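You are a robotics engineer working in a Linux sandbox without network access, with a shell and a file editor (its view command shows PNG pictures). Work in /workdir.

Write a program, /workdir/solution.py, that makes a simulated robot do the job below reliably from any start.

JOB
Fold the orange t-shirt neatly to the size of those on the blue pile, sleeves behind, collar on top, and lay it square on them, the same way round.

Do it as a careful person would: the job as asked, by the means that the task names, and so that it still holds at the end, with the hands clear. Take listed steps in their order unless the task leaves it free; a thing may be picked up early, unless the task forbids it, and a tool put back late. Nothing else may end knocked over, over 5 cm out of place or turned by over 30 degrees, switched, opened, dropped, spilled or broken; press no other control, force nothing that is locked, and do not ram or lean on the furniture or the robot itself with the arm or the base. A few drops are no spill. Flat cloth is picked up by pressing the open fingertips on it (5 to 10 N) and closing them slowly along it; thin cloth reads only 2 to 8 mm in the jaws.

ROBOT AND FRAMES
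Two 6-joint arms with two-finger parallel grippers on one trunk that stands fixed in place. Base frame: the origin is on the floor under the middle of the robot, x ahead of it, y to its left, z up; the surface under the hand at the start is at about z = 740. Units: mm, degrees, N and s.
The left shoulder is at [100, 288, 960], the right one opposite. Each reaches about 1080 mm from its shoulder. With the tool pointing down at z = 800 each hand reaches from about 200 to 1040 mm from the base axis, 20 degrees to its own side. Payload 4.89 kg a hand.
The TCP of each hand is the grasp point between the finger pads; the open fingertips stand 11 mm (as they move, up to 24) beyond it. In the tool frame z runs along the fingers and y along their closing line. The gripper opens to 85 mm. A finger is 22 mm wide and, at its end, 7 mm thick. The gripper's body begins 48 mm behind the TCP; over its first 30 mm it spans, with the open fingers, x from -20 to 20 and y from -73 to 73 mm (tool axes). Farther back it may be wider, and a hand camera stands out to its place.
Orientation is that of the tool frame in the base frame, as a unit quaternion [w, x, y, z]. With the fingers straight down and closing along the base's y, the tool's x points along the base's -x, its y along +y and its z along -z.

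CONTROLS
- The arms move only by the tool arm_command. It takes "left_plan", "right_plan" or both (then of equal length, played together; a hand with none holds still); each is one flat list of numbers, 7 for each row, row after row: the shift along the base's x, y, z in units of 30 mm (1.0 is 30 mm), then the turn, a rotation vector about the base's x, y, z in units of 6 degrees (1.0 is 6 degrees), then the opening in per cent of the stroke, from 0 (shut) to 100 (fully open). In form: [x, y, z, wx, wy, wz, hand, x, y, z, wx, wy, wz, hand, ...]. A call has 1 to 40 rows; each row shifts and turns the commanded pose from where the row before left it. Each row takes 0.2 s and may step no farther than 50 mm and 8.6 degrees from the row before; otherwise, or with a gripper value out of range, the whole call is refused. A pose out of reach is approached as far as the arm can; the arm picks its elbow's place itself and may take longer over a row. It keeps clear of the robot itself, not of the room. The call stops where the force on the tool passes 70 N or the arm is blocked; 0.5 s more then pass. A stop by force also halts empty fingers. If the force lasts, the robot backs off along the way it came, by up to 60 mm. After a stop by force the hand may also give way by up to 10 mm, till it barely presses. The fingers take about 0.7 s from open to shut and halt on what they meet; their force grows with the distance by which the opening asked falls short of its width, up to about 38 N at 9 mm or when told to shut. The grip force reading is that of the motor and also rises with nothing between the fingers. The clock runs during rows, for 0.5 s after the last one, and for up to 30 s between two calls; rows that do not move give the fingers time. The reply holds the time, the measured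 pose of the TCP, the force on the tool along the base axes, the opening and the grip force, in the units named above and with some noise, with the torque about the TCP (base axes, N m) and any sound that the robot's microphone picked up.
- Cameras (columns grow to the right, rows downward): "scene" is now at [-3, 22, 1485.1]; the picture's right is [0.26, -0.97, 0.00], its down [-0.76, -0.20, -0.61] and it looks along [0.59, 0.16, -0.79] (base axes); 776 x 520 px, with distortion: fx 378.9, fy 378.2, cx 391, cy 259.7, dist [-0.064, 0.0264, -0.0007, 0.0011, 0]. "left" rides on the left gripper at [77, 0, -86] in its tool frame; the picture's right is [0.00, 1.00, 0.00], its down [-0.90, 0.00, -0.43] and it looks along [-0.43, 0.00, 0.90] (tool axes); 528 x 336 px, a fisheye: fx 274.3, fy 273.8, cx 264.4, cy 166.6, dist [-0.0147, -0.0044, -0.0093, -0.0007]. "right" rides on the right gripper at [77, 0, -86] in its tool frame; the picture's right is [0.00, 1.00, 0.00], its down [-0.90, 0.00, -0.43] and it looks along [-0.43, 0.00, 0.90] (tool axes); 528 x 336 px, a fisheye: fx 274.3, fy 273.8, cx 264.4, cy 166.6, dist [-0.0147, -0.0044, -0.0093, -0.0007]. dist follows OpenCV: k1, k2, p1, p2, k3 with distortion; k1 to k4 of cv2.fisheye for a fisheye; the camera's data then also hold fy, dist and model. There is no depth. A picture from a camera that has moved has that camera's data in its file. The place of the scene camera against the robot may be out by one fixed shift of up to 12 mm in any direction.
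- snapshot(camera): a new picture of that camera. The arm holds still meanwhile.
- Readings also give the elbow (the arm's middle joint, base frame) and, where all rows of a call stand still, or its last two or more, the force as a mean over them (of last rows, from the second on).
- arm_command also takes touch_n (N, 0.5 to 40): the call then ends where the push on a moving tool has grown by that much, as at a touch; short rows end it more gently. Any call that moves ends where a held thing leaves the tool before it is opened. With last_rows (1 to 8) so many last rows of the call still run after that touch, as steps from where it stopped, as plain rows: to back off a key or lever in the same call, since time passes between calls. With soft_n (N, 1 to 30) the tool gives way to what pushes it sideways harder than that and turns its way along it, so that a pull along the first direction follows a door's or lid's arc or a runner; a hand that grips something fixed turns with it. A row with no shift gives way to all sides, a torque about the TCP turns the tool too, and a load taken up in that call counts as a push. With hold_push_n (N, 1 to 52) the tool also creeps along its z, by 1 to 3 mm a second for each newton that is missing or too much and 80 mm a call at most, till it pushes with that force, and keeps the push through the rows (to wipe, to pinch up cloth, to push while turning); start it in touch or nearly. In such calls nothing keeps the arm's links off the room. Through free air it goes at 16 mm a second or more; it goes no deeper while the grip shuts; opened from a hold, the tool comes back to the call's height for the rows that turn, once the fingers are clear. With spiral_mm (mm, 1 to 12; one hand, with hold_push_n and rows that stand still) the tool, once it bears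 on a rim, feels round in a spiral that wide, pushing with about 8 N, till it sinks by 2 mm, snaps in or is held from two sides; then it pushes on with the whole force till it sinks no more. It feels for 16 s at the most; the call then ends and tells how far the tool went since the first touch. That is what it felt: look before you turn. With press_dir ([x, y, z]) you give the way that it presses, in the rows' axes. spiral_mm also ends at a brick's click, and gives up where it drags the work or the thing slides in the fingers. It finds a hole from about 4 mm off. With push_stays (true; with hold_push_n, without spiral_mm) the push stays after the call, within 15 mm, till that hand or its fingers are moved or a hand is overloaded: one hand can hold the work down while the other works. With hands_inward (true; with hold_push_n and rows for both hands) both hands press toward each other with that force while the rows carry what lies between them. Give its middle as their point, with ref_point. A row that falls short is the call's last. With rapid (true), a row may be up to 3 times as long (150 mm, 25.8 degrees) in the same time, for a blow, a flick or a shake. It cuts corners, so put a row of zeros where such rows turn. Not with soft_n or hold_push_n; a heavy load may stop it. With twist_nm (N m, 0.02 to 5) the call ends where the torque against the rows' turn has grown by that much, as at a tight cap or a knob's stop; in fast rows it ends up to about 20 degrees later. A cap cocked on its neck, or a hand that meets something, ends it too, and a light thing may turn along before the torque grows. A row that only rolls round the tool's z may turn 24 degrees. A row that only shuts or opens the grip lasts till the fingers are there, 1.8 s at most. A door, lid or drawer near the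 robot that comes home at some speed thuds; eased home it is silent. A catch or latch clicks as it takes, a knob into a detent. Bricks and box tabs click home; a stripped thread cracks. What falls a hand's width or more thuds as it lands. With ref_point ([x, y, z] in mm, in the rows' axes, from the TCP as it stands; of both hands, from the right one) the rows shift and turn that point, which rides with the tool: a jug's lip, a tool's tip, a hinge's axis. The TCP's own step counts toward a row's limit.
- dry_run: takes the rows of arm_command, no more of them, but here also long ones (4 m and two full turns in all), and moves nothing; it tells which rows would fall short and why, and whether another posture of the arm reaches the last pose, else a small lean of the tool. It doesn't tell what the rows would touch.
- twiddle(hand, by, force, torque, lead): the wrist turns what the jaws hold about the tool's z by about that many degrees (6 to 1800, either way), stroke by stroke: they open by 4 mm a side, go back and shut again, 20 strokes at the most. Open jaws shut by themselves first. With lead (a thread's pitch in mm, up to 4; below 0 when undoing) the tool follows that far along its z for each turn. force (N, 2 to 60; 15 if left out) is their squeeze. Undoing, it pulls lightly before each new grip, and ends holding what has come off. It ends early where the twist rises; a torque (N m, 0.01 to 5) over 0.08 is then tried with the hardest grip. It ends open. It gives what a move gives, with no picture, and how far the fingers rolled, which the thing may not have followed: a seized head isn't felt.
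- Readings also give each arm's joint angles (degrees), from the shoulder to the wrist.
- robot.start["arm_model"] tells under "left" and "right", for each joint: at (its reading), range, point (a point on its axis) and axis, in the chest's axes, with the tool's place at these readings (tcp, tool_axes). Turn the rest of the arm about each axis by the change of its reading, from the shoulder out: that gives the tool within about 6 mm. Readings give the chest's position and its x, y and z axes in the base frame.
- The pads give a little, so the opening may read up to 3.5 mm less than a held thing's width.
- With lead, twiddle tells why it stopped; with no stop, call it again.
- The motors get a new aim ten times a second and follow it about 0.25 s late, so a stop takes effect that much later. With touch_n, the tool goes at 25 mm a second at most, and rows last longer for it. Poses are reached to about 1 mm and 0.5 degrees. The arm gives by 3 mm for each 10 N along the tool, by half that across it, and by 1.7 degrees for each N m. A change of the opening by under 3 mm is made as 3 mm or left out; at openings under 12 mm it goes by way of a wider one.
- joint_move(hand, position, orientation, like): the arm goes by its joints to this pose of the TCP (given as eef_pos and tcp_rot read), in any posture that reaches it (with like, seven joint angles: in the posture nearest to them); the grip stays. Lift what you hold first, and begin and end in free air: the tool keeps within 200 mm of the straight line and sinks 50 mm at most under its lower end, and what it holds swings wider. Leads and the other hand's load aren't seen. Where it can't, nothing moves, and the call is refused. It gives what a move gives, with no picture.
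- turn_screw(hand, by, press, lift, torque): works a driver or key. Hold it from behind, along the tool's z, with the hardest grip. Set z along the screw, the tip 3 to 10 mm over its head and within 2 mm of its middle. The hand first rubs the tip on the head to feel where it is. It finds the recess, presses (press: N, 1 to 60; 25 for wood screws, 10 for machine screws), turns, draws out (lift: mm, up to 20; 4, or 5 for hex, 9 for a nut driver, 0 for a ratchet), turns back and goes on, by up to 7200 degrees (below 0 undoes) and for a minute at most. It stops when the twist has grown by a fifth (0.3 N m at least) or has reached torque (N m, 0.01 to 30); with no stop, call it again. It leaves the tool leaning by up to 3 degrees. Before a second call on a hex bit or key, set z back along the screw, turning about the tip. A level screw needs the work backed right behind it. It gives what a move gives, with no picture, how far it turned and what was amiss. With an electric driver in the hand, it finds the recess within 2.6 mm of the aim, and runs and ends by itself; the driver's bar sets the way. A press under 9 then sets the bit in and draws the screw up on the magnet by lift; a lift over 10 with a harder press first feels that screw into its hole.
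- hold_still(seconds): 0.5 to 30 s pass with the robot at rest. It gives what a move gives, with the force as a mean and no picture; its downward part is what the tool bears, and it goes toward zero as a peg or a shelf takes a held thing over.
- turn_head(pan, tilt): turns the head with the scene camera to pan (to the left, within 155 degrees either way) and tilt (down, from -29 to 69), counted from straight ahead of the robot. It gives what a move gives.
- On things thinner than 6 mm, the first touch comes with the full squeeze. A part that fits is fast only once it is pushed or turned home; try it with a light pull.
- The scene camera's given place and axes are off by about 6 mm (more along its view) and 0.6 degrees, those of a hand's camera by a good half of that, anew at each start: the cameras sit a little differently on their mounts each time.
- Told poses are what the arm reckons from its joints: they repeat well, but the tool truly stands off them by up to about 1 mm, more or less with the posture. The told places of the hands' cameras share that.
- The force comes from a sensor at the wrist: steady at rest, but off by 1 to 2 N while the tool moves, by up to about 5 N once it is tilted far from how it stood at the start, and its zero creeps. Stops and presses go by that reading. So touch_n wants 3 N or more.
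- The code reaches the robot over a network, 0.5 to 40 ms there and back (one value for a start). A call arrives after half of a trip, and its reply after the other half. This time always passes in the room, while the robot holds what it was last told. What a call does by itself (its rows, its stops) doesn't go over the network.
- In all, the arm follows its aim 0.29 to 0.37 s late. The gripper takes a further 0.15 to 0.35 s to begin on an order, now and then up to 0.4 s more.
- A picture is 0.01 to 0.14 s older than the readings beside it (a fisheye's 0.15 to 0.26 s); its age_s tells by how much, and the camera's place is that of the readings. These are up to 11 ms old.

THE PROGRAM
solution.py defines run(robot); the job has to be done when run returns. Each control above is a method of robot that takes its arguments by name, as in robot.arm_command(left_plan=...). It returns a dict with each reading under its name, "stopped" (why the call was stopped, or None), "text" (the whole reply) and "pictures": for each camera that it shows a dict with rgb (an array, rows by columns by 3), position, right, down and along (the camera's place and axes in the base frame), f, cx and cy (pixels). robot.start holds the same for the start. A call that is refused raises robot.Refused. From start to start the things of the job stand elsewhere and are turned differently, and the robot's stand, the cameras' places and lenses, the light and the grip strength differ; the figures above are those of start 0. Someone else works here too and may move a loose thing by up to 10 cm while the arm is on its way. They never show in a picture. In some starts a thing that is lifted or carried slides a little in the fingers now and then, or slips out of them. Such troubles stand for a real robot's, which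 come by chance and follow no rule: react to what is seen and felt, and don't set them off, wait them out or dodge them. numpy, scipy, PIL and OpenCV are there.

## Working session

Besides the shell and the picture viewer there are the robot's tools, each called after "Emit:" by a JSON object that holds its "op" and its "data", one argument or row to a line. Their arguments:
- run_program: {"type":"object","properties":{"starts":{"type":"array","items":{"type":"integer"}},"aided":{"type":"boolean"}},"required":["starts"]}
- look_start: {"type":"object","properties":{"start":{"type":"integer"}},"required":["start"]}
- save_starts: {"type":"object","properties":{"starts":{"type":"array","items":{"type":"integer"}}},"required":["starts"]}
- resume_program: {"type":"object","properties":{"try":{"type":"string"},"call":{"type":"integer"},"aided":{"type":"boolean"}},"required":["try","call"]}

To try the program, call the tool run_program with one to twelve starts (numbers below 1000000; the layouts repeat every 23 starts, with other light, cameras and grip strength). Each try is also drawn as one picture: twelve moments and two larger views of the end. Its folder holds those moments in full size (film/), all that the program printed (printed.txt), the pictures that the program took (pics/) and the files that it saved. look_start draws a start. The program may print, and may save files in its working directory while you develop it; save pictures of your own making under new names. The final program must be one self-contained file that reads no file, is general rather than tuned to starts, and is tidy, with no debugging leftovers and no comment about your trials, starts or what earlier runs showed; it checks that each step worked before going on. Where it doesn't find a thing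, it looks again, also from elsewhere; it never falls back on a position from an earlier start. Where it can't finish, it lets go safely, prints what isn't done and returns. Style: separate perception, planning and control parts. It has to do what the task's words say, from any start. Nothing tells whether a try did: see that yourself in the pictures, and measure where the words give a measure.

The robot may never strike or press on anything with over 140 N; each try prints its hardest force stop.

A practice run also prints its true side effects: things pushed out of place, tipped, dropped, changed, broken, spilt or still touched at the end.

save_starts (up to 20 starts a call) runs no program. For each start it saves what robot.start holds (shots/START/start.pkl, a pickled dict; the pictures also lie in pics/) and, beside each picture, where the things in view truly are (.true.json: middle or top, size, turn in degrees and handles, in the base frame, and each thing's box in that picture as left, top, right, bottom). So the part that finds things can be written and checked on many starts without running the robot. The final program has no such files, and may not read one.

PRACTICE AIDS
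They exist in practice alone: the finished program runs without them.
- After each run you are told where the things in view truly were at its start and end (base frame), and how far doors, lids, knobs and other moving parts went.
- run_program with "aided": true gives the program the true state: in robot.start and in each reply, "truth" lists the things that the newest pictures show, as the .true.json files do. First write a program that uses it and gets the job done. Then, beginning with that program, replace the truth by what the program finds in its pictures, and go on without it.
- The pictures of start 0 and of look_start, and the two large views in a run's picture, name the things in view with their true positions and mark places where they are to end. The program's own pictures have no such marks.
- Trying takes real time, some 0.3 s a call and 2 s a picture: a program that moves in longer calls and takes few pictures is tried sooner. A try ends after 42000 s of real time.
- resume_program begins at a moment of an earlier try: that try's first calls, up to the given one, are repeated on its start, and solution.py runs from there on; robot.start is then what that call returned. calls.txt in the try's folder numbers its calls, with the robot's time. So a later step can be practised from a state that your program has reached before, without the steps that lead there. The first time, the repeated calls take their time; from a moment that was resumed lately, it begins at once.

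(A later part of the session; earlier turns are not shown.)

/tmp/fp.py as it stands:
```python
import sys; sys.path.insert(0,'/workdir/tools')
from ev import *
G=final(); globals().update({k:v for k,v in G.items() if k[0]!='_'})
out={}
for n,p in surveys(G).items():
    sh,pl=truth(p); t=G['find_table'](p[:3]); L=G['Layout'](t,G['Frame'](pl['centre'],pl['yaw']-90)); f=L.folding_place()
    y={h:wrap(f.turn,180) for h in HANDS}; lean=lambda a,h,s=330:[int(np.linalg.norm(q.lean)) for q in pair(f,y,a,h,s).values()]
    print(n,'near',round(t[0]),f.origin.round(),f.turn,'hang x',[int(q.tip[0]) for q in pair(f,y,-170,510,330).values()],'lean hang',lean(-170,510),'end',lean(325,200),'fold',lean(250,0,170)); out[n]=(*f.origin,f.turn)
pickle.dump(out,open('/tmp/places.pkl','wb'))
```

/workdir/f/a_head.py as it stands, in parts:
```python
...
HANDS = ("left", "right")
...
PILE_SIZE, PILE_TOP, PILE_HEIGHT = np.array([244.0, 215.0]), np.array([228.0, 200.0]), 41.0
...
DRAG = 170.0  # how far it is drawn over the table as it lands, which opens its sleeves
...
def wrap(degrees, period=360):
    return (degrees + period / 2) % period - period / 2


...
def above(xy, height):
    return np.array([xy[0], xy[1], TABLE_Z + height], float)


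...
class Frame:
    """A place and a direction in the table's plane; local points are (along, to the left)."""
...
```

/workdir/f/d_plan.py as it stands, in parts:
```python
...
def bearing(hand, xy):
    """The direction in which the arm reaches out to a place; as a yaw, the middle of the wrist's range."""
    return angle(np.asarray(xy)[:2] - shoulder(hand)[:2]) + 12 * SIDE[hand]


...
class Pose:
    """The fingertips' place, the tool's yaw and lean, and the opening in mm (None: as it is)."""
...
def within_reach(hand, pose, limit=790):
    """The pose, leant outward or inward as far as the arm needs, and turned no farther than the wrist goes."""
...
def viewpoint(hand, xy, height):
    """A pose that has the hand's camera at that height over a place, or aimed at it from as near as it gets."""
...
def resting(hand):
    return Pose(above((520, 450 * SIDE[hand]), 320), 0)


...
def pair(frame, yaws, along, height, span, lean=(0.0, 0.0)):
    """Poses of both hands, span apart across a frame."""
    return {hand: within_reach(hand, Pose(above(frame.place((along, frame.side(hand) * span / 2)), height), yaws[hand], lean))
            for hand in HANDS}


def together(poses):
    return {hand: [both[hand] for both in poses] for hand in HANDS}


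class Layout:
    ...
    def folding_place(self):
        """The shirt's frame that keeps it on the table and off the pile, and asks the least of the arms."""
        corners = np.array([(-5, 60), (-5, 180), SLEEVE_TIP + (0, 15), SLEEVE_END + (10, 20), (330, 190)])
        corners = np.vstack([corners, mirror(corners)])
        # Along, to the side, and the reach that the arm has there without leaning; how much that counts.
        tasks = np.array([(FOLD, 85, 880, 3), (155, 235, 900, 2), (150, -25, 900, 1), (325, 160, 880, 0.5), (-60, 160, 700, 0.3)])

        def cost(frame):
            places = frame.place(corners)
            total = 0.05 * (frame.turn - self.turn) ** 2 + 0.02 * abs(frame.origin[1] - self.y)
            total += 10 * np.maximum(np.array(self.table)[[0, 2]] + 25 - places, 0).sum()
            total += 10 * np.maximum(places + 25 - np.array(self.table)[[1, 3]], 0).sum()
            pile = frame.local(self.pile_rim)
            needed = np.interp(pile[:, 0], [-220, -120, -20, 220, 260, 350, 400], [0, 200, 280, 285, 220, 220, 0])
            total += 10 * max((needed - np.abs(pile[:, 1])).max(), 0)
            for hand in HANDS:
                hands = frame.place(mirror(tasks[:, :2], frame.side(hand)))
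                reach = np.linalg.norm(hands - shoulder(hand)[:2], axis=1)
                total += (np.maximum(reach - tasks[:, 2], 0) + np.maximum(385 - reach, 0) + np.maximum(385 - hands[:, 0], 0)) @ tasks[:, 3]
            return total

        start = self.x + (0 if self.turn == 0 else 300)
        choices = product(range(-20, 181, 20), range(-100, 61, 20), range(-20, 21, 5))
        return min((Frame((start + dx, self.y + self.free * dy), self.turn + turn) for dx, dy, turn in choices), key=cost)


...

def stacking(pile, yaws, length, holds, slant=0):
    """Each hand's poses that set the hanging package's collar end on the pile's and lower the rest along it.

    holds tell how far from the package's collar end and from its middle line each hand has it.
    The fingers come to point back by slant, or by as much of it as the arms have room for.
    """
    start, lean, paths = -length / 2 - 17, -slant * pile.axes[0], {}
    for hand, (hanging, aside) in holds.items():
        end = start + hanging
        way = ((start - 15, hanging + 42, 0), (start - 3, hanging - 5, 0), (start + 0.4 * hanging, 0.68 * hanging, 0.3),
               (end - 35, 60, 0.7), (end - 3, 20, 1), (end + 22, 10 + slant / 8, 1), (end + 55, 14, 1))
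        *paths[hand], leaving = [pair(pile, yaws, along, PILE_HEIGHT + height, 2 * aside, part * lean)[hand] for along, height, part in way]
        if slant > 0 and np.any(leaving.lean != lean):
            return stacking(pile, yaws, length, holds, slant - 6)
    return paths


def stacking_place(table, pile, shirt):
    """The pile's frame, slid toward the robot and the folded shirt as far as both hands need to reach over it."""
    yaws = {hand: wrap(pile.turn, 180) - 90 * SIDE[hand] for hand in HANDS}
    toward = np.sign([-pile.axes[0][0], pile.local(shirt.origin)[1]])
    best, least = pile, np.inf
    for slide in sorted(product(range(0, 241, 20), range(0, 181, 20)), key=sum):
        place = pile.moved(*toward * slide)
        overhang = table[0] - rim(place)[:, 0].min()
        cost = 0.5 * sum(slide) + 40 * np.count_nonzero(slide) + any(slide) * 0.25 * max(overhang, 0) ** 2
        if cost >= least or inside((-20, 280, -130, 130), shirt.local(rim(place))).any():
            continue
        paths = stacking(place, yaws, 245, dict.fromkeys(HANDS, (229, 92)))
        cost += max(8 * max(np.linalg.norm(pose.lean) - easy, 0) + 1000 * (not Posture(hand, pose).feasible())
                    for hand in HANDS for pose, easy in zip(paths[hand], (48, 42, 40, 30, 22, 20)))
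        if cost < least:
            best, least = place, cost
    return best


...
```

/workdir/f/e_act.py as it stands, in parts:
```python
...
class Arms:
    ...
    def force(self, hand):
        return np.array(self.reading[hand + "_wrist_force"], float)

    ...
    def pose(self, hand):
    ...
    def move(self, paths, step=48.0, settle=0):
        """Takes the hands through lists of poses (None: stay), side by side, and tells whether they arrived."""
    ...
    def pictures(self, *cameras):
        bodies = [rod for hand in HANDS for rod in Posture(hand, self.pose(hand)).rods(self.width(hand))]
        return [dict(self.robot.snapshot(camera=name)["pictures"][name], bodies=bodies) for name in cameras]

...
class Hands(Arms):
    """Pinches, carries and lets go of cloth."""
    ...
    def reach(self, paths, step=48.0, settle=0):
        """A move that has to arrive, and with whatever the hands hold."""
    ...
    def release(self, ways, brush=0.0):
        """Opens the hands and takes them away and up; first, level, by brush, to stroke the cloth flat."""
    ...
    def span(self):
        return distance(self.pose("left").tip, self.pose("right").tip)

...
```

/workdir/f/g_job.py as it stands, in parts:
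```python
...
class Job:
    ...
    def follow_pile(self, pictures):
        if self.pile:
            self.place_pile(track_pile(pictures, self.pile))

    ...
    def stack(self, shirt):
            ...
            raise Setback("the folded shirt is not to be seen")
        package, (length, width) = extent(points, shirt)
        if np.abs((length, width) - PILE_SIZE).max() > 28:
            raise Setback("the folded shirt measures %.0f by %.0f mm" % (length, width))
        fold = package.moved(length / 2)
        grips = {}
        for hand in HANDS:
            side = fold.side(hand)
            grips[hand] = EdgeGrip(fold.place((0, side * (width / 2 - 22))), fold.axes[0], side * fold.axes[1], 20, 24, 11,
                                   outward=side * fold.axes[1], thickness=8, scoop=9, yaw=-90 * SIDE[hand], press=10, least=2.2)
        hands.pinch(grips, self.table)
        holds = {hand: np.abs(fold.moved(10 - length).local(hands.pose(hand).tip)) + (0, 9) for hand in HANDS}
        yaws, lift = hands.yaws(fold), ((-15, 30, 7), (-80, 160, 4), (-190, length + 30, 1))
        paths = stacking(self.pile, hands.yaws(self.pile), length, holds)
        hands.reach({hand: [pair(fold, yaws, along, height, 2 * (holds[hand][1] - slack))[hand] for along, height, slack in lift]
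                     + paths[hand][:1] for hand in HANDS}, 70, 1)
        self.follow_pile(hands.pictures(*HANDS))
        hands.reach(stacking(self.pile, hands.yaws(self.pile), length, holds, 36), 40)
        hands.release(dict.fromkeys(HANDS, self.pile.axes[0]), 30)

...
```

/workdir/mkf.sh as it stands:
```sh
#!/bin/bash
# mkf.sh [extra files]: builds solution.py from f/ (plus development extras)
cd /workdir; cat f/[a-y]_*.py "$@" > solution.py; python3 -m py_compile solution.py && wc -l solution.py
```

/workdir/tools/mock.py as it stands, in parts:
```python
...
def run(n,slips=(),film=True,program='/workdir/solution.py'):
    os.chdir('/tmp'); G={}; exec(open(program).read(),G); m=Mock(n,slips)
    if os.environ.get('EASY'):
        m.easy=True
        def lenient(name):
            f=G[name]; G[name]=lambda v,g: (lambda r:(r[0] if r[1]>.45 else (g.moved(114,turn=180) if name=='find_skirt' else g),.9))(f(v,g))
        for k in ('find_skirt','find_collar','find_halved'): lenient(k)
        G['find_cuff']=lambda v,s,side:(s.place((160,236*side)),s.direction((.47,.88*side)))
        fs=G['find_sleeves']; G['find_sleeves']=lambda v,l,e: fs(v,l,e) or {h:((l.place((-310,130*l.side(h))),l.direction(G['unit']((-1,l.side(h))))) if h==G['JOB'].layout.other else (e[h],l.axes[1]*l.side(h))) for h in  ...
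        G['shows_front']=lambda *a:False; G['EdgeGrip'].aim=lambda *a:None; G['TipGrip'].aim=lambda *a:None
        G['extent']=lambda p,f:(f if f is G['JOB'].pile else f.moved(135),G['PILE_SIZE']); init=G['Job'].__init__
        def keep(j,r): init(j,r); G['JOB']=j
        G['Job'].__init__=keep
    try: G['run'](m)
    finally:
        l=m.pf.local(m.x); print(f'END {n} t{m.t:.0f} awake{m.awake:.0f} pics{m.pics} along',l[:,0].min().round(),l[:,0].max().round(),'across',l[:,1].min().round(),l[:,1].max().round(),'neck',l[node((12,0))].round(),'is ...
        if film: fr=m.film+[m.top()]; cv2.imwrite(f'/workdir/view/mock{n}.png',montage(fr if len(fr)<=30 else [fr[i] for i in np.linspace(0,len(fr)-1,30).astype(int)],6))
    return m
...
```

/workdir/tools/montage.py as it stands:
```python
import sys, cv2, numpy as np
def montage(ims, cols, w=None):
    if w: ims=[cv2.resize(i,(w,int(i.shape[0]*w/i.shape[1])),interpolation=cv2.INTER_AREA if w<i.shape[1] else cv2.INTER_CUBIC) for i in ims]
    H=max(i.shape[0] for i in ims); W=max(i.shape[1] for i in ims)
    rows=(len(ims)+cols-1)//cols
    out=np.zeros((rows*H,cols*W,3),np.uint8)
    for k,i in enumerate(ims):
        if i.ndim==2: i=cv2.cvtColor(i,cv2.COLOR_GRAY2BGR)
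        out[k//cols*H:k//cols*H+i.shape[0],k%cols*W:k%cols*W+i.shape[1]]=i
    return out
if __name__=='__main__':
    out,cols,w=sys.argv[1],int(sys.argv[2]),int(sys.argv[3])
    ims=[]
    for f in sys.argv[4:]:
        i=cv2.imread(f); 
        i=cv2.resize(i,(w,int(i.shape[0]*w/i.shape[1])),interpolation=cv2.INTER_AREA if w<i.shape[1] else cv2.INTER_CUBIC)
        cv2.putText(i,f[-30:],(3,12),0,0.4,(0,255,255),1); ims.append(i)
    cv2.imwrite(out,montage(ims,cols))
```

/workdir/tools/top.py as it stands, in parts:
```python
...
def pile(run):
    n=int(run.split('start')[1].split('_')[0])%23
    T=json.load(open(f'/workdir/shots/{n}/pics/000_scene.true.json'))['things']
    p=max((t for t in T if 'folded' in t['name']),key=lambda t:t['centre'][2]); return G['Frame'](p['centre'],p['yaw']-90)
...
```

View /workdir/view/a.png

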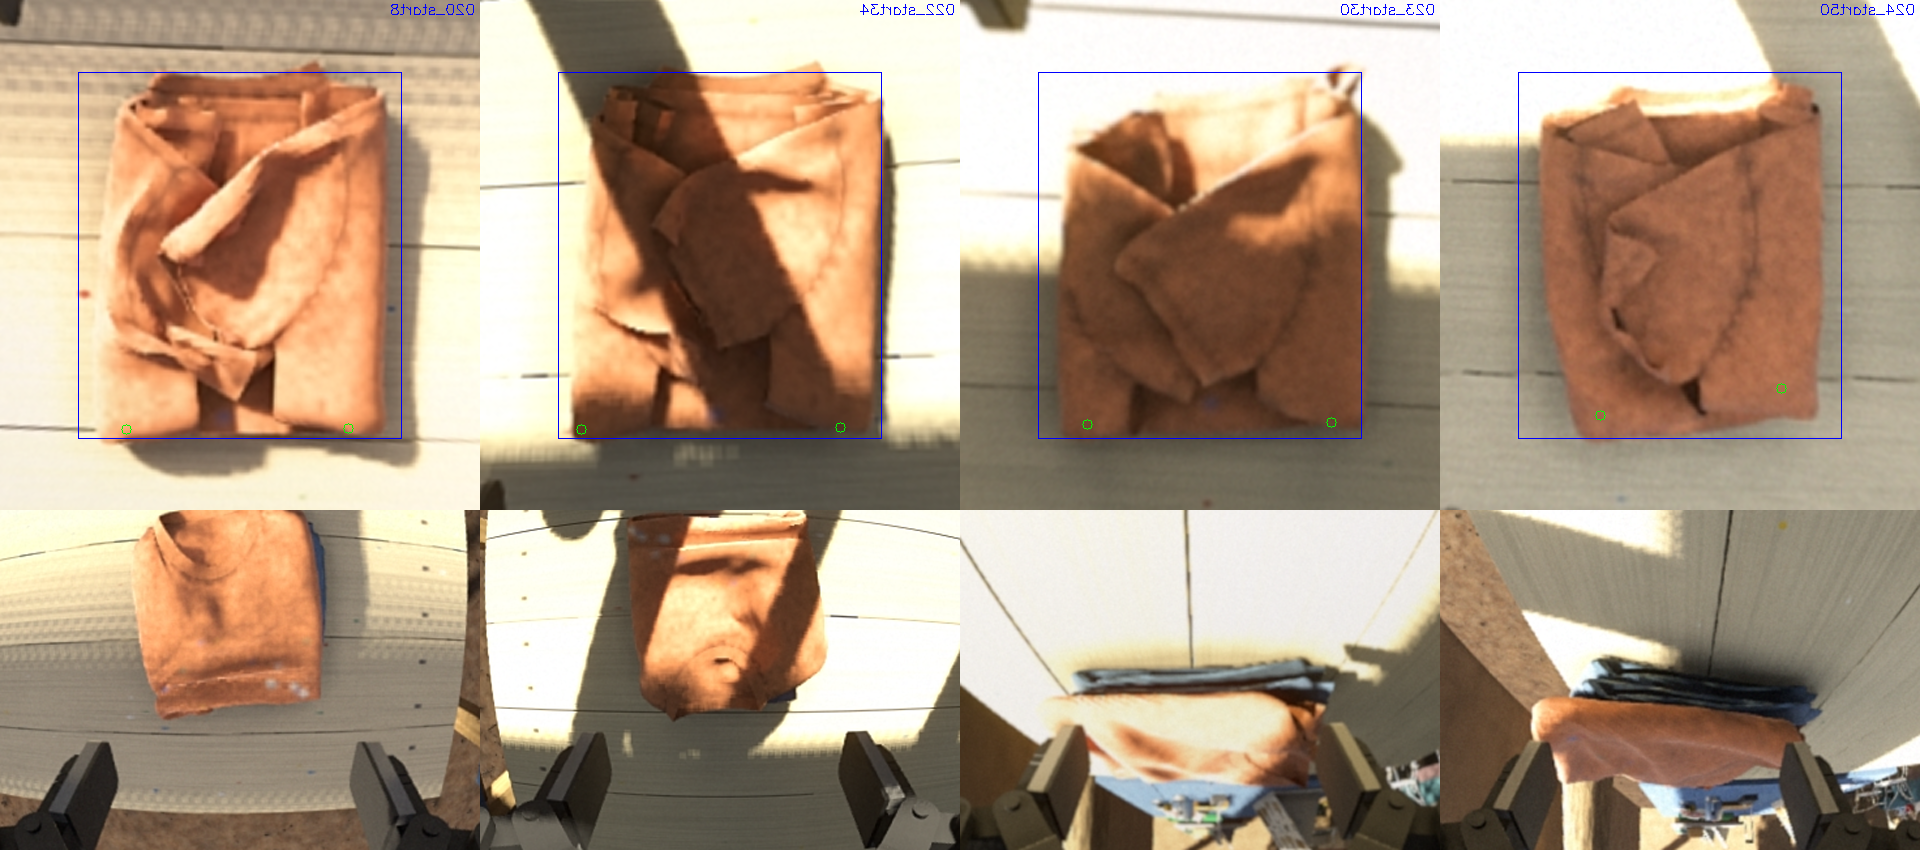

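```bash
cd /workdir && python3 - <<'EOF'
def sub(f,a,b,n=1):
    s=open(f).read(); assert s.count(a)==n,(f,a,s.count(a)); open(f,'w').write(s.replace(a,b))
s=open('f/d_plan.py').read()
a=s.index('def stacking(pile'); b=s.index('def stacking_place')
s=s[:a]+'''def stacking(pile, yaws, length, span, depths, slant=0):
    """Each hand's poses that set the hanging package's collar end on the pile's and lower the rest along it.

    depths tell how much of its length each hand has gathered. The fingers come to point back by slant,
    or by as much of it as the arms have room for.
    """
    start, lean, paths = -length / 2 - 17, -slant * pile.axes[0], {}
    for hand in HANDS:
        hanging = length - depths[hand]
        end = start + hanging
        way = ((start - 15, hanging + 42, 0), (start - 3, hanging - 5, 0), (start + 0.4 * hanging, 0.68 * hanging, 0.3),
               (end - 35, 60, 0.7), (end - 3, 20, 1), (end + 22, 10 + slant / 8, 1), (end + 55, 14, 1))
        *paths[hand], leaving = [pair(pile, yaws, along, PILE_HEIGHT + height, span, part * lean)[hand] for along, height, part in way]
        if slant > 0 and np.any(leaving.lean != lean):
            return stacking(pile, yaws, length, span, depths, slant - 6)
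    return paths


'''+s[b:]
open('f/d_plan.py','w').write(s)
sub('f/d_plan.py','stacking(place, yaws, 245, dict.fromkeys(HANDS, (229, 92)))','stacking(place, yaws, 245, 185, dict.fromkeys(HANDS, 20))')
sub('f/d_plan.py','(325, 160, 880, 0.5), (-60, 160, 700, 0.3)])','(325, 160, 880, 0.5), (-DRAG, 160, 760, 0.6)])')
s=open('f/g_job.py').read()
a=s.index('        holds = {hand: np.abs'); b=s.index('        hands.release(dict.fromkeys(HANDS, self.pile.axes[0]), 30)')
s=s[:a]+'''        span, yaws, depths = hands.span(), hands.yaws(fold), {hand: grip.bite - 8 for hand, grip in grips.items()}
        lift = together([pair(fold, yaws, along, height, span + wider)
                         for along, height, wider in ((-15, 30, 3), (-80, 160, 10), (-190, length + 30, 16))])
        over = stacking(self.pile, hands.yaws(self.pile), length, span + 18, depths)
        hands.reach({hand: lift[hand] + over[hand][:1] for hand in HANDS}, 70, 1)
        self.follow_pile(hands.pictures(*HANDS))
        hands.reach(stacking(self.pile, hands.yaws(self.pile), length, span + 18, depths, 36), 40)
'''+s[b:]
s=s.replace('side * fold.axes[1], 20, 24, 11,','side * fold.axes[1], 20, 29, 7,').replace('least=2.2','least=3.0')
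open('f/g_job.py','w').write(s)
EOF
python3 /tmp/fp.py
cat > x/air.py <<'EOF'


def run(robot):
    hands = Hands(robot)
    for place in (Frame((425, 358), -10), Frame((465, 319), -10), Frame((445, 0), 0), Frame((485, 186), -5), Frame((725, -295), 180)):
        yaws = dict.fromkeys(HANDS, wrap(place.turn, 180))
        for along, height in ((150, 250), (-DRAG, 510), (20 - DRAG, 464), (200 - DRAG, 325)):
            goal = pair(place, yaws, along, height, 320); ok = hands.move(goal, 80)
            print(place.origin, along, height, ok, hands.reading['stopped'], hands.reading['time_s'], [(goal[h].tip.round().tolist(), round(np.linalg.norm(hands.pose(h).tip - goal[h].tip), 1), round(hands.pose(h).yaw - goal[h].yaw)) for h in HANDS])
            if not ok: print(hands.reading['text'][:400])
EOF
./mkf.sh x/air.py
```

```text
0 near 292 [505. 339.] -20.0 hang x [401, 288] lean hang [0, 6] end [0, 0] fold [0, 0]
1 near 448 [538. 328.] -20.0 hang x [434, 321] lean hang [0, 6] end [0, 3] fold [0, 0]
2 near 498 [568.  82.] -5.0 hang x [412, 383] lean hang [0, 0] end [3, 2] fold [0, 0]
3 near 348 [445. 398.] -20.0 hang x [341, 228] lean hang [0, 12] end [0, 0] fold [0, 0]
4 near 598 [628.  11.] 0.0 hang x [457, 457] lean hang [0, 0] end [14, 15] fold [0, 0]
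5 near 342 [585. 166.] -10.0 hang x [446, 388] lean hang [0, 0] end [6, 9] fold [0, 0]
6 near 448 [578.  91.] -5.0 hang x [422, 393] lean hang [0, 0] end [6, 6] fold [0, 0]
7 near 208 [705. -44.] 180.0 hang x [875, 875] lean hang [33, 26] end [0, 0] fold [0, 0]
8 near 208 [705. -82.] 180.0 hang x [875, 875] lean hang [36, 26] end [0, 0] fold [0, 0]
9 near 498 [568.  88.] -5.0 hang x [412, 383] lean hang [0, 0] end [2, 2] fold [0, 0]
10 near 202 [ 705. -275.] 195.0 hang x [826, 911] lean hang [39, 29] end [0, 0] fold [0, 0]
11 near 398 [568.  15.] 0.0 hang x [397, 397] lean hang [0, 0] end [3, 3] fold [0, 0]
12 near 248 [565. 273.] -20.0 hang x [461, 348] lean hang [0, 0] end [3, 3] fold [0, 0]
13 near 398 [568.  92.] -5.0 hang x [412, 383] lean hang [0, 0] end [3, 5] fold [0, 0]
14 near 298 [585. 120.] -10.0 hang x [446, 388] lean hang [0, 0] end [9, 6] fold [0, 0]
15 near 198 [565.   0.] 0.0 hang x [395, 395] lean hang [0, 0] end [3, 3] fold [0, 0]
16 near 248 [585. 186.] -15.0 hang x [463, 378] lean hang [0, 0] end [9, 3] fold [0, 0]
17 near 352 [585. 173.] -10.0 hang x [446, 388] lean hang [0, 0] end [6, 9] fold [0, 0]
18 near 148 [705. -45.] 180.0 hang x [875, 875] lean hang [33, 27] end [0, 0] fold [0, 0]
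19 near 652 [682. 115.] 0.0 hang x [512, 512] lean hang [0, 0] end [20, 36] fold [2, 21]
20 near 258 [705.   0.] 180.0 hang x [875, 875] lean hang [30, 30] end [0, 0] fold [0, 0]
22 near 548 [578. 133.] 0.0 hang x [407, 407] lean hang [0, 0] end [0, 15] fold [0, 3]
1264 solution.py
```

Emit:
{"op": "run_program", "data": {
  "starts": [19],
  "aided": true
}}

```text
start 19: the program ran to its end; ended at 42 s after 20 calls; force stops 0; side effects: none; picture: runs/025_start19/film.png
truly, at the start (base frame, mm): orange t-shirt middle [843.0, 155.0, 770.0], its own corners (two of the hem, then the upper outer ends) [[777.0, 201.0, 742.0], [822.0, 132.0, 745.0], [801.0, 79.0, 741.0], [822.0, 258.0, 741.0]], the middle of its top edge [926.0, 97.0, 749.0], 18% lying open; folded t-shirt middle [838.0, -280.0, 771.0], turned -89.0 degrees; folded t-shirt middle [836.0, -289.0, 750.0], turned -92.0 degrees
truly, at the end (base frame, mm): orange t-shirt middle [843.0, 155.0, 770.0], its own corners (two of the hem, then the upper outer ends) [[777.0, 201.0, 742.0], [822.0, 132.0, 745.0], [801.0, 79.0, 741.0], [822.0, 258.0, 741.0]], the middle of its top edge [926.0, 97.0, 749.0], 18% lying open; folded t-shirt middle [838.0, -280.0, 771.0], turned -89.0 degrees; folded t-shirt middle [836.0, -289.0, 750.0], turned -92.0 degrees
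990.0], np.float64(1.3), 0)]
[425. 358.] -170.0 510 True None 5.0 [([285.0, 545.0, 1250.0], np.float64(0.8), 0), ([230.0, 230.0, 1250.0], np.float64(2.1), 0)]
[425. 358.] -150.0 464 True None 5.8 [([305.0, 542.0, 1204.0], np.float64(0.4), 0), ([249.0, 226.0, 1204.0], np.float64(1.0), 0)]
[425. 358.] 30.0 325 True None 7.8 [([482.0, 510.0, 1065.0], np.float64(1.9), 0), ([427.0, 195.0, 1065.0], np.float64(1.2), 0)]
[465. 319.] 150 250 True None 9.9 [([641.0, 451.0, 990.0], np.float64(1.1), 0), ([585.0, 135.0, 990.0], np.float64(3.1), 0)]
[465. 319.] -170.0 510 True None 11.9 [([325.0, 506.0, 1250.0], np.float64(1.0), 0), ([270.0, 191.0, 1250.0], np.float64(2.1), 0)]
[465. 319.] -150.0 464 True None 13.6 [([345.0, 503.0, 1204.0], np.float64(0.6), 0), ([289.0, 187.0, 1204.0], np.float64(2.2), 0)]
[465. 319.] 30.0 325 True None 15.6 [([522.0, 471.0, 1065.0], np.float64(2.1), 0), ([467.0, 156.0, 1065.0], np.float64(0.7), 0)]
[445.   0.] 150 250 True None 18.1 [([595.0, 160.0, 990.0], np.float64(0.8), 0), ([595.0, -160.0, 990.0], np.float64(1.2), 0)]
[445.   0.] -170.0 510 True None 20.7 [([275.0, 160.0, 1250.0], np.float64(2.6), 0), ([275.0, -160.0, 1250.0], np.float64(1.1), 0)]
[445.   0.] -150.0 464 True None 21.6 [([295.0, 160.0, 1204.0], np.float64(0.6), 0), ([295.0, -160.0, 1204.0], np.float64(0.6), 0)]
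[445.   0.] 30.0 325 True None 23.7 [([475.0, 160.0, 1065.0], np.float64(2.4), 0), ([475.0, -160.0, 1065.0], np.float64(1.6), 0)]
[485. 186.] 150 250 True None 25.9 [([648.0, 332.0, 990.0], np.float64(1.7), 0), ([620.0, 14.0, 990.0], np.float64(1.6), 0)]
[485. 186.] -170.0 510 True None 28.6 [([330.0, 360.0, 1250.0], np.float64(3.1), 0), ([302.0, 41.0, 1250.0], np.float64(3.0), 0)]
[485. 186.] -150.0 464 True None 30.3 [([350.0, 358.0, 1204.0], np.float64(1.2), 0), ([322.0, 40.0, 1204.0], np.float64(2.3), 0)]
[485. 186.] 30.0 325 True None 32.4 [([529.0, 343.0, 1065.0], np.float64(0.4), 0), ([501.0, 24.0, 1065.0], np.float64(2.0), 0)]
[ 725. -295.] 150 250 True None 35.3 [([575.0, -135.0, 990.0], np.float64(1.7), 0), ([575.0, -455.0, 990.0], np.float64(3.4), 0)]
[ 725. -295.] -170.0 510 True None 38.0 [([895.0, -135.0, 1250.0], np.float64(2.2), 0), ([895.0, -455.0, 1250.0], np.float64(1.9), 0)]
[ 725. -295.] -150.0 464 True None 39.9 [([875.0, -135.0, 1204.0], np.float64(1.6), 0), ([875.0, -455.0, 1204.0], np.float64(1.7), 0)]
[ 725. -295.] 30.0 325 True None 42.2 [([695.0, -135.0, 1065.0], np.float64(0.8), 0), ([695.0, -455.0, 1065.0], np.float64(1.1), 0)]
```

```bash
cd /workdir && sed -i 's/(-DRAG, 160, 760, 0.6)/(-DRAG, 160, 760, 0.4)/; s/total = 0.05 \* (frame.turn - self.turn)/total = 0.12 * (frame.turn - self.turn)/' f/d_plan.py && python3 /tmp/fp.py && ./mkf.sh && sed -i "s/G\['extent'\]=lambda p,f:(f if f is G\['JOB'\].pile else f.moved(135),G\['PILE_SIZE'\])/G['measure_stack']=lambda *a:(G['PILE_SIZE'],0,0); G['extent']=lambda p,f:(f.moved(135),G['PILE_SIZE'])/" tools/mock.py && seq 0 22 | xargs -P2 -I{} sh -c 'EASY=1 python3 tools/mock.py {} 2>&1 | grep -v "The shirt measures" | tail -6 | cut -c1-170'
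```

```text
0 near 292 [505. 339.] -20.0 hang x [401, 288] lean hang [0, 6] end [0, 0] fold [0, 0]
1 near 448 [538. 328.] -20.0 hang x [434, 321] lean hang [0, 6] end [0, 3] fold [0, 0]
2 near 498 [568.  82.] -5.0 hang x [412, 383] lean hang [0, 0] end [3, 2] fold [0, 0]
3 near 348 [425. 358.] -10.0 hang x [286, 228] lean hang [0, 0] end [0, 2] fold [0, 0]
4 near 598 [628.  11.] 0.0 hang x [457, 457] lean hang [0, 0] end [14, 15] fold [0, 0]
5 near 342 [585. 166.] -10.0 hang x [446, 388] lean hang [0, 0] end [6, 9] fold [0, 0]
6 near 448 [558.  71.] 0.0 hang x [387, 387] lean hang [0, 0] end [0, 5] fold [0, 0]
7 near 208 [705. -44.] 180.0 hang x [875, 875] lean hang [33, 26] end [0, 0] fold [0, 0]
8 near 208 [705. -82.] 180.0 hang x [875, 875] lean hang [36, 26] end [0, 0] fold [0, 0]
9 near 498 [568.  88.] -5.0 hang x [412, 383] lean hang [0, 0] end [2, 2] fold [0, 0]
10 near 202 [ 705. -295.] 185.0 hang x [859, 888] lean hang [50, 26] end [0, 0] fold [0, 0]
11 near 398 [568.  15.] 0.0 hang x [397, 397] lean hang [0, 0] end [3, 3] fold [0, 0]
12 near 248 [525. 253.] -10.0 hang x [386, 328] lean hang [0, 0] end [0, 6] fold [0, 0]
13 near 398 [568.  92.] -5.0 hang x [412, 383] lean hang [0, 0] end [3, 5] fold [0, 0]
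14 near 298 [565. 120.] -5.0 hang x [410, 381] lean hang [0, 0] end [0, 5] fold [0, 0]
15 near 198 [565.   0.] 0.0 hang x [395, 395] lean hang [0, 0] end [3, 3] fold [0, 0]
16 near 248 [565. 186.] -10.0 hang x [426, 368] lean hang [0, 0] end [3, 6] fold [0, 0]
17 near 352 [585. 173.] -10.0 hang x [446, 388] lean hang [0, 0] end [6, 9] fold [0, 0]
18 near 148 [705. -45.] 180.0 hang x [875, 875] lean hang [33, 27] end [0, 0] fold [0, 0]
19 near 652 [682. 115.] 0.0 hang x [512, 512] lean hang [0, 0] end [20, 36] fold [2, 21]
20 near 258 [705.   0.] 180.0 hang x [875, 875] lean hang [30, 30] end [0, 0] fold [0, 0]
22 near 548 [578. 133.] 0.0 hang x [407, 407] lean hang [0, 0] end [0, 15] fold [0, 3]
1254 solution.py
END 1 t108 awake72 pics28 along -102.0 108.0 across -95.0 131.0 neck [-47.  27.] issues 0 pile moved [0. 0.]
END 0 t111 awake75 pics28 along -125.0 91.0 across -100.0 143.0 neck [-104.  -30.] issues 0 pile moved [0. 0.]
END 2 t106 awake71 pics28 along -110.0 89.0 across -134.0 117.0 neck [-25. -55.] issues 0 pile moved [0. 0.]
   !!! 47 arms 5
END 3 t111 awake74 pics28 along -130.0 83.0 across -106.0 148.0 neck [-73.  64.] issues 1 pile moved [0. 0.]
END 5 t106 awake70 pics28 along -113.0 105.0 across -102.0 141.0 neck [-94.  17.] issues 0 pile moved [0. 0.]
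END 4 t140 awake86 pics29 along -115.0 57.0 across -97.0 103.0 neck [ 15. -79.] issues 0 pile moved [-0. -3.]
END 6 t108 awake72 pics28 along -110.0 113.0 across -124.0 111.0 neck [-32.   6.] issues 0 pile moved [0. 0.]
END 7 t120 awake76 pics29 along -165.0 104.0 across -109.0 97.0 neck [ 52. -41.] issues 0 pile moved [ 8. -0.]
END 8 t124 awake68 pics29 along -109.0 111.0 across -122.0 116.0 neck [-92. -51.] issues 0 pile moved [-1.  0.]
END 9 t111 awake75 pics28 along -171.0 44.0 across -114.0 146.0 neck [-116.  -16.] issues 0 pile moved [0. 0.]
   !!! 64 arms 0
END 10 t110 awake67 pics28 along -113.0 112.0 across -105.0 97.0 neck [-113.   -5.] issues 1 pile moved [0. 0.]
END 11 t122 awake78 pics29 along -90.0 89.0 across -112.0 131.0 neck [-74.  37.] issues 0 pile moved [5. 0.]
END 12 t109 awake72 pics28 along -136.0 106.0 across -105.0 121.0 neck [-136.   15.] issues 0 pile moved [0. 0.]
END 13 t107 awake69 pics28 along -75.0 116.0 across -102.0 111.0 neck [-58.  13.] issues 0 pile moved [0. 0.]
END 14 t107 awake71 pics28 along -77.0 97.0 across -106.0 105.0 neck [-40. -10.] issues 0 pile moved [0. 0.]
END 15 t105 awake69 pics28 along -108.0 92.0 across -98.0 109.0 neck [-69. -59.] issues 0 pile moved [0. 0.]
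END 16 t111 awake75 pics28 along -115.0 119.0 across -171.0 122.0 neck [  76. -123.] issues 0 pile moved [0. 0.]
END 17 t106 awake70 pics28 along -119.0 110.0 across -105.0 98.0 neck [86. 80.] issues 0 pile moved [0. 0.]
END 18 t124 awake67 pics29 along -96.0 103.0 across -120.0 118.0 neck [-41.   9.] issues 0 pile moved [ 7. -1.]
END 19 t128 awake82 pics29 along -98.0 101.0 across -155.0 95.0 neck [ -2. -99.] issues 0 pile moved [-0.  2.]
END 20 t127 awake70 pics29 along -105.0 99.0 across -106.0 113.0 neck [-58.  46.] issues 0 pile moved [-2. -1.]
END 21 t123 awake68 pics29 along -109.0 119.0 across -123.0 103.0 neck [-69. -80.] issues 0 pile moved [-2. -0.]
END 22 t138 awake87 pics29 along -116.0 78.0 across -107.0 112.0 neck [-39.  25.] issues 0 pile moved [ 1. -0.]
```

```bash
cd /workdir && ./mkf.sh f/z_debug.py && for n in 3 10; do EASY=1 python3 tools/mock.py $n 2>&1 | tail -3 | cut -c1-150; k=$([ $n = 3 ] && echo '4[4-8]' || echo '6[1-5]'); grep "^#" /tmp/debug.txt | awk 'NR>=42 && NR<=68' | cut -c1-170 | grep -n . | sed -n "$([ $n = 3 ] && echo 2,7p || echo 18,25p)"; done
```

```text
1327 solution.py
   !!! 47 arms 5
#82 The shirt measures 244 by 215 mm and lies within 0 mm of the pile's edges.
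END 3 t116 awake79 pics29 along -110.0 81.0 across -108.0 142.0 neck [-71.  66.] issues 1 pile moved [0. 0.]
2:#63 fold_sides t83.4 W6  | [657,726,1036] y-0 l13 F[0.0,0.0,0.0] w85.0 | [508,77,741] y15 l0 F[0.0,0.0,6.5] w4.4
3:#64 fold_sides t86.1 W6  | [657,726,1036] y-0 l13 F[0.0,0.0,0.0] w85.0 | [558,328,765] y-41 l4 F[0.0,0.0,0.0] w4.4
4:#65 fold_sides/release t88.3 W7  | [657,726,1036] y-0 l13 F[0.0,0.0,0.0] w85.0 | [592,367,875] y-41 l18 F[0.0,0.0,0.0] w24.0
5:#66 measure_pile/look t90.0 W7  | [657,726,1036] y-0 l13 F[0.0,0.0,0.0] w85.0 | [687,-69,1036] y-0 l13 F[0.0,0.0,0.0] w85.0
6:#68 stack t91.5 W7  | [569,305,1036] y0 l13 F[0.0,0.0,0.0] w85.0 | [688,-70,1036] y0 l13 F[0.0,0.0,0.0] w85.0
7:#71 stack/pinch t93.2 W7  | [666,362,826] y-103 l9 F[0.0,0.0,0.0] w36.0 | [627,196,826] y77 l9 F[0.0,0.0,0.0] w36.0
   !!! 64 arms 0
#81 The shirt measures 244 by 215 mm and lies within 0 mm of the pile's edges.
END 10 t115 awake67 pics29 along -113.0 112.0 across -105.0 97.0 neck [-113.   -5.] issues 1 pile moved [0. 0.]
```

```bash
cd /workdir && grep "^#6[0-7] " /tmp/debug.txt | cut -c1-170; grep folding_place /tmp/debug.txt; grep "find_halved" /tmp/debug.txt;  EASY=1 python3 tools/mock.py 3 >/dev/null; grep "^#4[3-9] " /tmp/debug.txt | cut -c1-170
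```

```text
#60 fold_sides t78.8 W6  | [515,-77,741] y33 l0 F[0.0,0.0,6.5] w4.4 | [540,-276,756] y33 l0 F[0.0,0.0,0.0] w4.4
#61 fold_sides/release t81.0 W6  | [515,-77,741] y33 l0 F[0.0,0.0,6.5] w4.4 | [511,-232,866] y33 l0 F[0.0,0.0,0.0] w24.0
#62 fold_sides t82.5 W6  | [515,-77,741] y33 l0 F[0.0,0.0,6.5] w4.4 | [644,-730,1036] y0 l13 F[0.0,0.0,0.0] w85.0
#63 fold_sides t85.2 W6  | [544,-331,765] y-23 l32 F[0.0,0.0,0.0] w4.4 | [644,-730,1036] y0 l13 F[0.0,0.0,0.0] w85.0
#64 fold_sides/release t87.4 W6  | [524,-379,875] y-23 l36 F[0.0,0.0,0.0] w24.0 | [644,-730,1036] y0 l13 F[0.0,0.0,0.0] w85.0
#65 measure_pile/look t89.3 W6  | [768,153,1040] y0 l9 F[0.0,0.0,0.0] w85.0 | [644,-730,1036] y0 l13 F[0.0,0.0,0.0] w85.0
#67 stack t90.8 W6  | [767,153,1040] y-0 l9 F[0.0,0.0,0.0] w85.0 | [596,-302,1036] y-0 l13 F[0.0,0.0,0.0] w85.0
      folding_place F(705,-289,185.0)
      find_halved (F(722,-261,-169.3),0.273)
#43 take_hem/pinch t54.0 W4  | [419,528,742] y3 l0 F[0.0,0.0,4.9] w30.999999999999996 | [436,199,742] y3 l0 F[0.0,0.0,4.9] w30.999999999999996
#44 take_hem/pinch t56.1 W4  | [419,528,741] y3 l0 F[0.1,-2.8,6.5] w4.4 | [436,199,741] y3 l0 F[-0.1,2.8,6.5] w11.0
#45 fold_in_half/hang t58.4 W4  | [320,566,1250] y-15 l0 F[0.0,0.0,0.0] w4.4 | [241,271,1250] y-15 l9 F[0.0,0.0,0.0] w11.0
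#46 hang/tauten t59.1 W4  | [322,571,1250] y-15 l0 F[0.0,0.0,0.0] w4.4 | [240,267,1250] y-15 l6 F[0.0,0.0,0.0] w11.0
#47 hang/tauten t59.8 W4  | [323,576,1250] y-15 l0 F[-0.4,-1.4,-0.0] w4.4 | [239,262,1250] y-15 l6 F[0.4,1.4,0.0] w11.0
#48 fold_in_half t65.9 W5  | [680,480,895] y-77 l12 F[-0.4,-1.4,-0.0] w4.4 | [596,166,895] y47 l12 F[0.4,1.4,0.0] w11.0
```

```bash
cd /workdir && cat > x/pat.py <<'EOF'


# ---- experiment: does patting flatten the package?
_side = sideview
def sideview(s):
    _side(s)
    h, hand = s.hands, s.layout.other
    yaw = bearing(hand, s.pile.origin) + wrap(s.pile.turn - bearing(hand, s.pile.origin), 180)
    at = lambda a, l, z: within_reach(hand, Pose(above(s.pile.place((a, l)), PILE_HEIGHT + z), yaw, opening=85.0))
    h.move({hand: at(-70, 40, 80)}, 110)
    for a, l in ((-70, 35), (-70, -35), (0, -35), (0, 35), (70, 35), (70, -35)):
        h.move({hand: [at(a, l, 55), at(a, l, 20), at(a, l, 3)]}, 48); print('pat', h.force(hand))
        h.move({hand: [at(a, l, 55)]}, 60)
    h.move({hand: viewpoint(hand, s.pile.origin, 460)}, 110, 1); h.pictures(hand)
    _side(s)
    goal = {'left': Pose((330, 600, 1250), -20), 'right': Pose((220, 300, 1250), -20)}
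    print('near', h.move({k: within_reach(k, p) for k, p in goal.items()}, 80), h.pose('right').tip)
    h.move({k: resting(k) for k in HANDS}, 110)
EOF
./mkf.sh f/z_debug.py x/pat.py && EASY=1 python3 tools/mock.py 19 | tail
```

```text
1345 solution.py
#93 pat [0.  0.  2.6]
#95 pat [0.  0.  2.5]
#97 pat [0.  0.  2.5]
#99 pat [0.  0.  2.5]
#101 pat [0.  0.  2.5]
   !!! 108 arms -20
   !!! 108 arms -3
#108 near True [ 219.98523777  300.05040888 1250.00260518]
   !!! 109 arms -9
END 19 t158 awake112 pics32 along -95.0 93.0 across -167.0 93.0 neck [ -39. -119.] issues 3 pile moved [-0.  2.]
```

Emit:
{"op": "run_program", "data": {
  "starts": [70,65],
  "aided": true
}}

```text
start 70: the program ran to its end; ended at 193 s after 128 calls; force stops 0; side effects: none; picture: runs/026_start70/film.png
truly, at the start (base frame, mm): orange t-shirt middle [720.0, 133.0, 770.0], its own corners (two of the hem, then the upper outer ends) [[640.0, 142.0, 742.0], [712.0, 103.0, 745.0], [719.0, 46.0, 741.0], [653.0, 213.0, 741.0]], the middle of its top edge [821.0, 122.0, 749.0], 18% lying open; folded t-shirt middle [660.0, -137.0, 771.0], turned -71.0 degrees; folded t-shirt middle [662.0, -139.0, 750.0], turned -74.0 degrees
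truly, at the end (base frame, mm): orange t-shirt middle [649.0, 258.0, 746.0], its own corners (two of the hem, then the upper outer ends) [[586.0, 455.0, 744.0], [490.0, 122.0, 750.0], [546.0, 96.0, 754.0], [684.0, 501.0, 746.0]], the middle of its top edge [530.0, 292.0, 742.0], 52% lying open; folded t-shirt middle [660.0, -137.0, 771.0], turned -71.0 degrees; folded t-shirt middle [662.0, -139.0, 750.0], turned -74.0 degrees
#72 Setback: the folded shirt measures 240 by 185 mm.
#128 Setback: the halved shirt does not lie flat.
#128 cut

start 65: the program ran to its end; ended at 260 s after 172 calls; force stops 0; side effects: tee pile was pushed out of place; picture: runs/026_start65/film.png
truly, at the start (base frame, mm): orange t-shirt middle [843.0, 155.0, 770.0], its own corners (two of the hem, then the upper outer ends) [[777.0, 201.0, 742.0], [822.0, 132.0, 745.0], [801.0, 79.0, 741.0], [822.0, 258.0, 741.0]], the middle of its top edge [926.0, 97.0, 749.0], 18% lying open
truly, at the end (base frame, mm): orange t-shirt middle [755.0, -224.0, 794.0], its own corners (two of the hem, then the upper outer ends) [[844.0, -186.0, 786.0], [855.0, -260.0, 789.0], [784.0, -295.0, 786.0], [788.0, -228.0, 791.0]], the middle of its top edge [879.0, -233.0, 784.0], 27% lying open
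#55 Setback: the halved shirt does not lie flat.
#149 The shirt measures 238 by 190 mm and lies within 22 mm of the pile's edges.
#154 pat [ 0.1 -0.2  0.6]
#156 pat [ 0.1 -0.7  0.5]
#158 pat [ 0.5 -0.2  0.6]
#160 pat [ 0.3 -0.3  1. ]
#162 pat [ 0.5 -0.2  0.7]
#164 pat [0.3 0.2 0.6]
#171 near False [ 270.92503098  170.66560478 1217.12073948]
#172 Setback: the shirt does not lie square on the pile.
#172 cut
```

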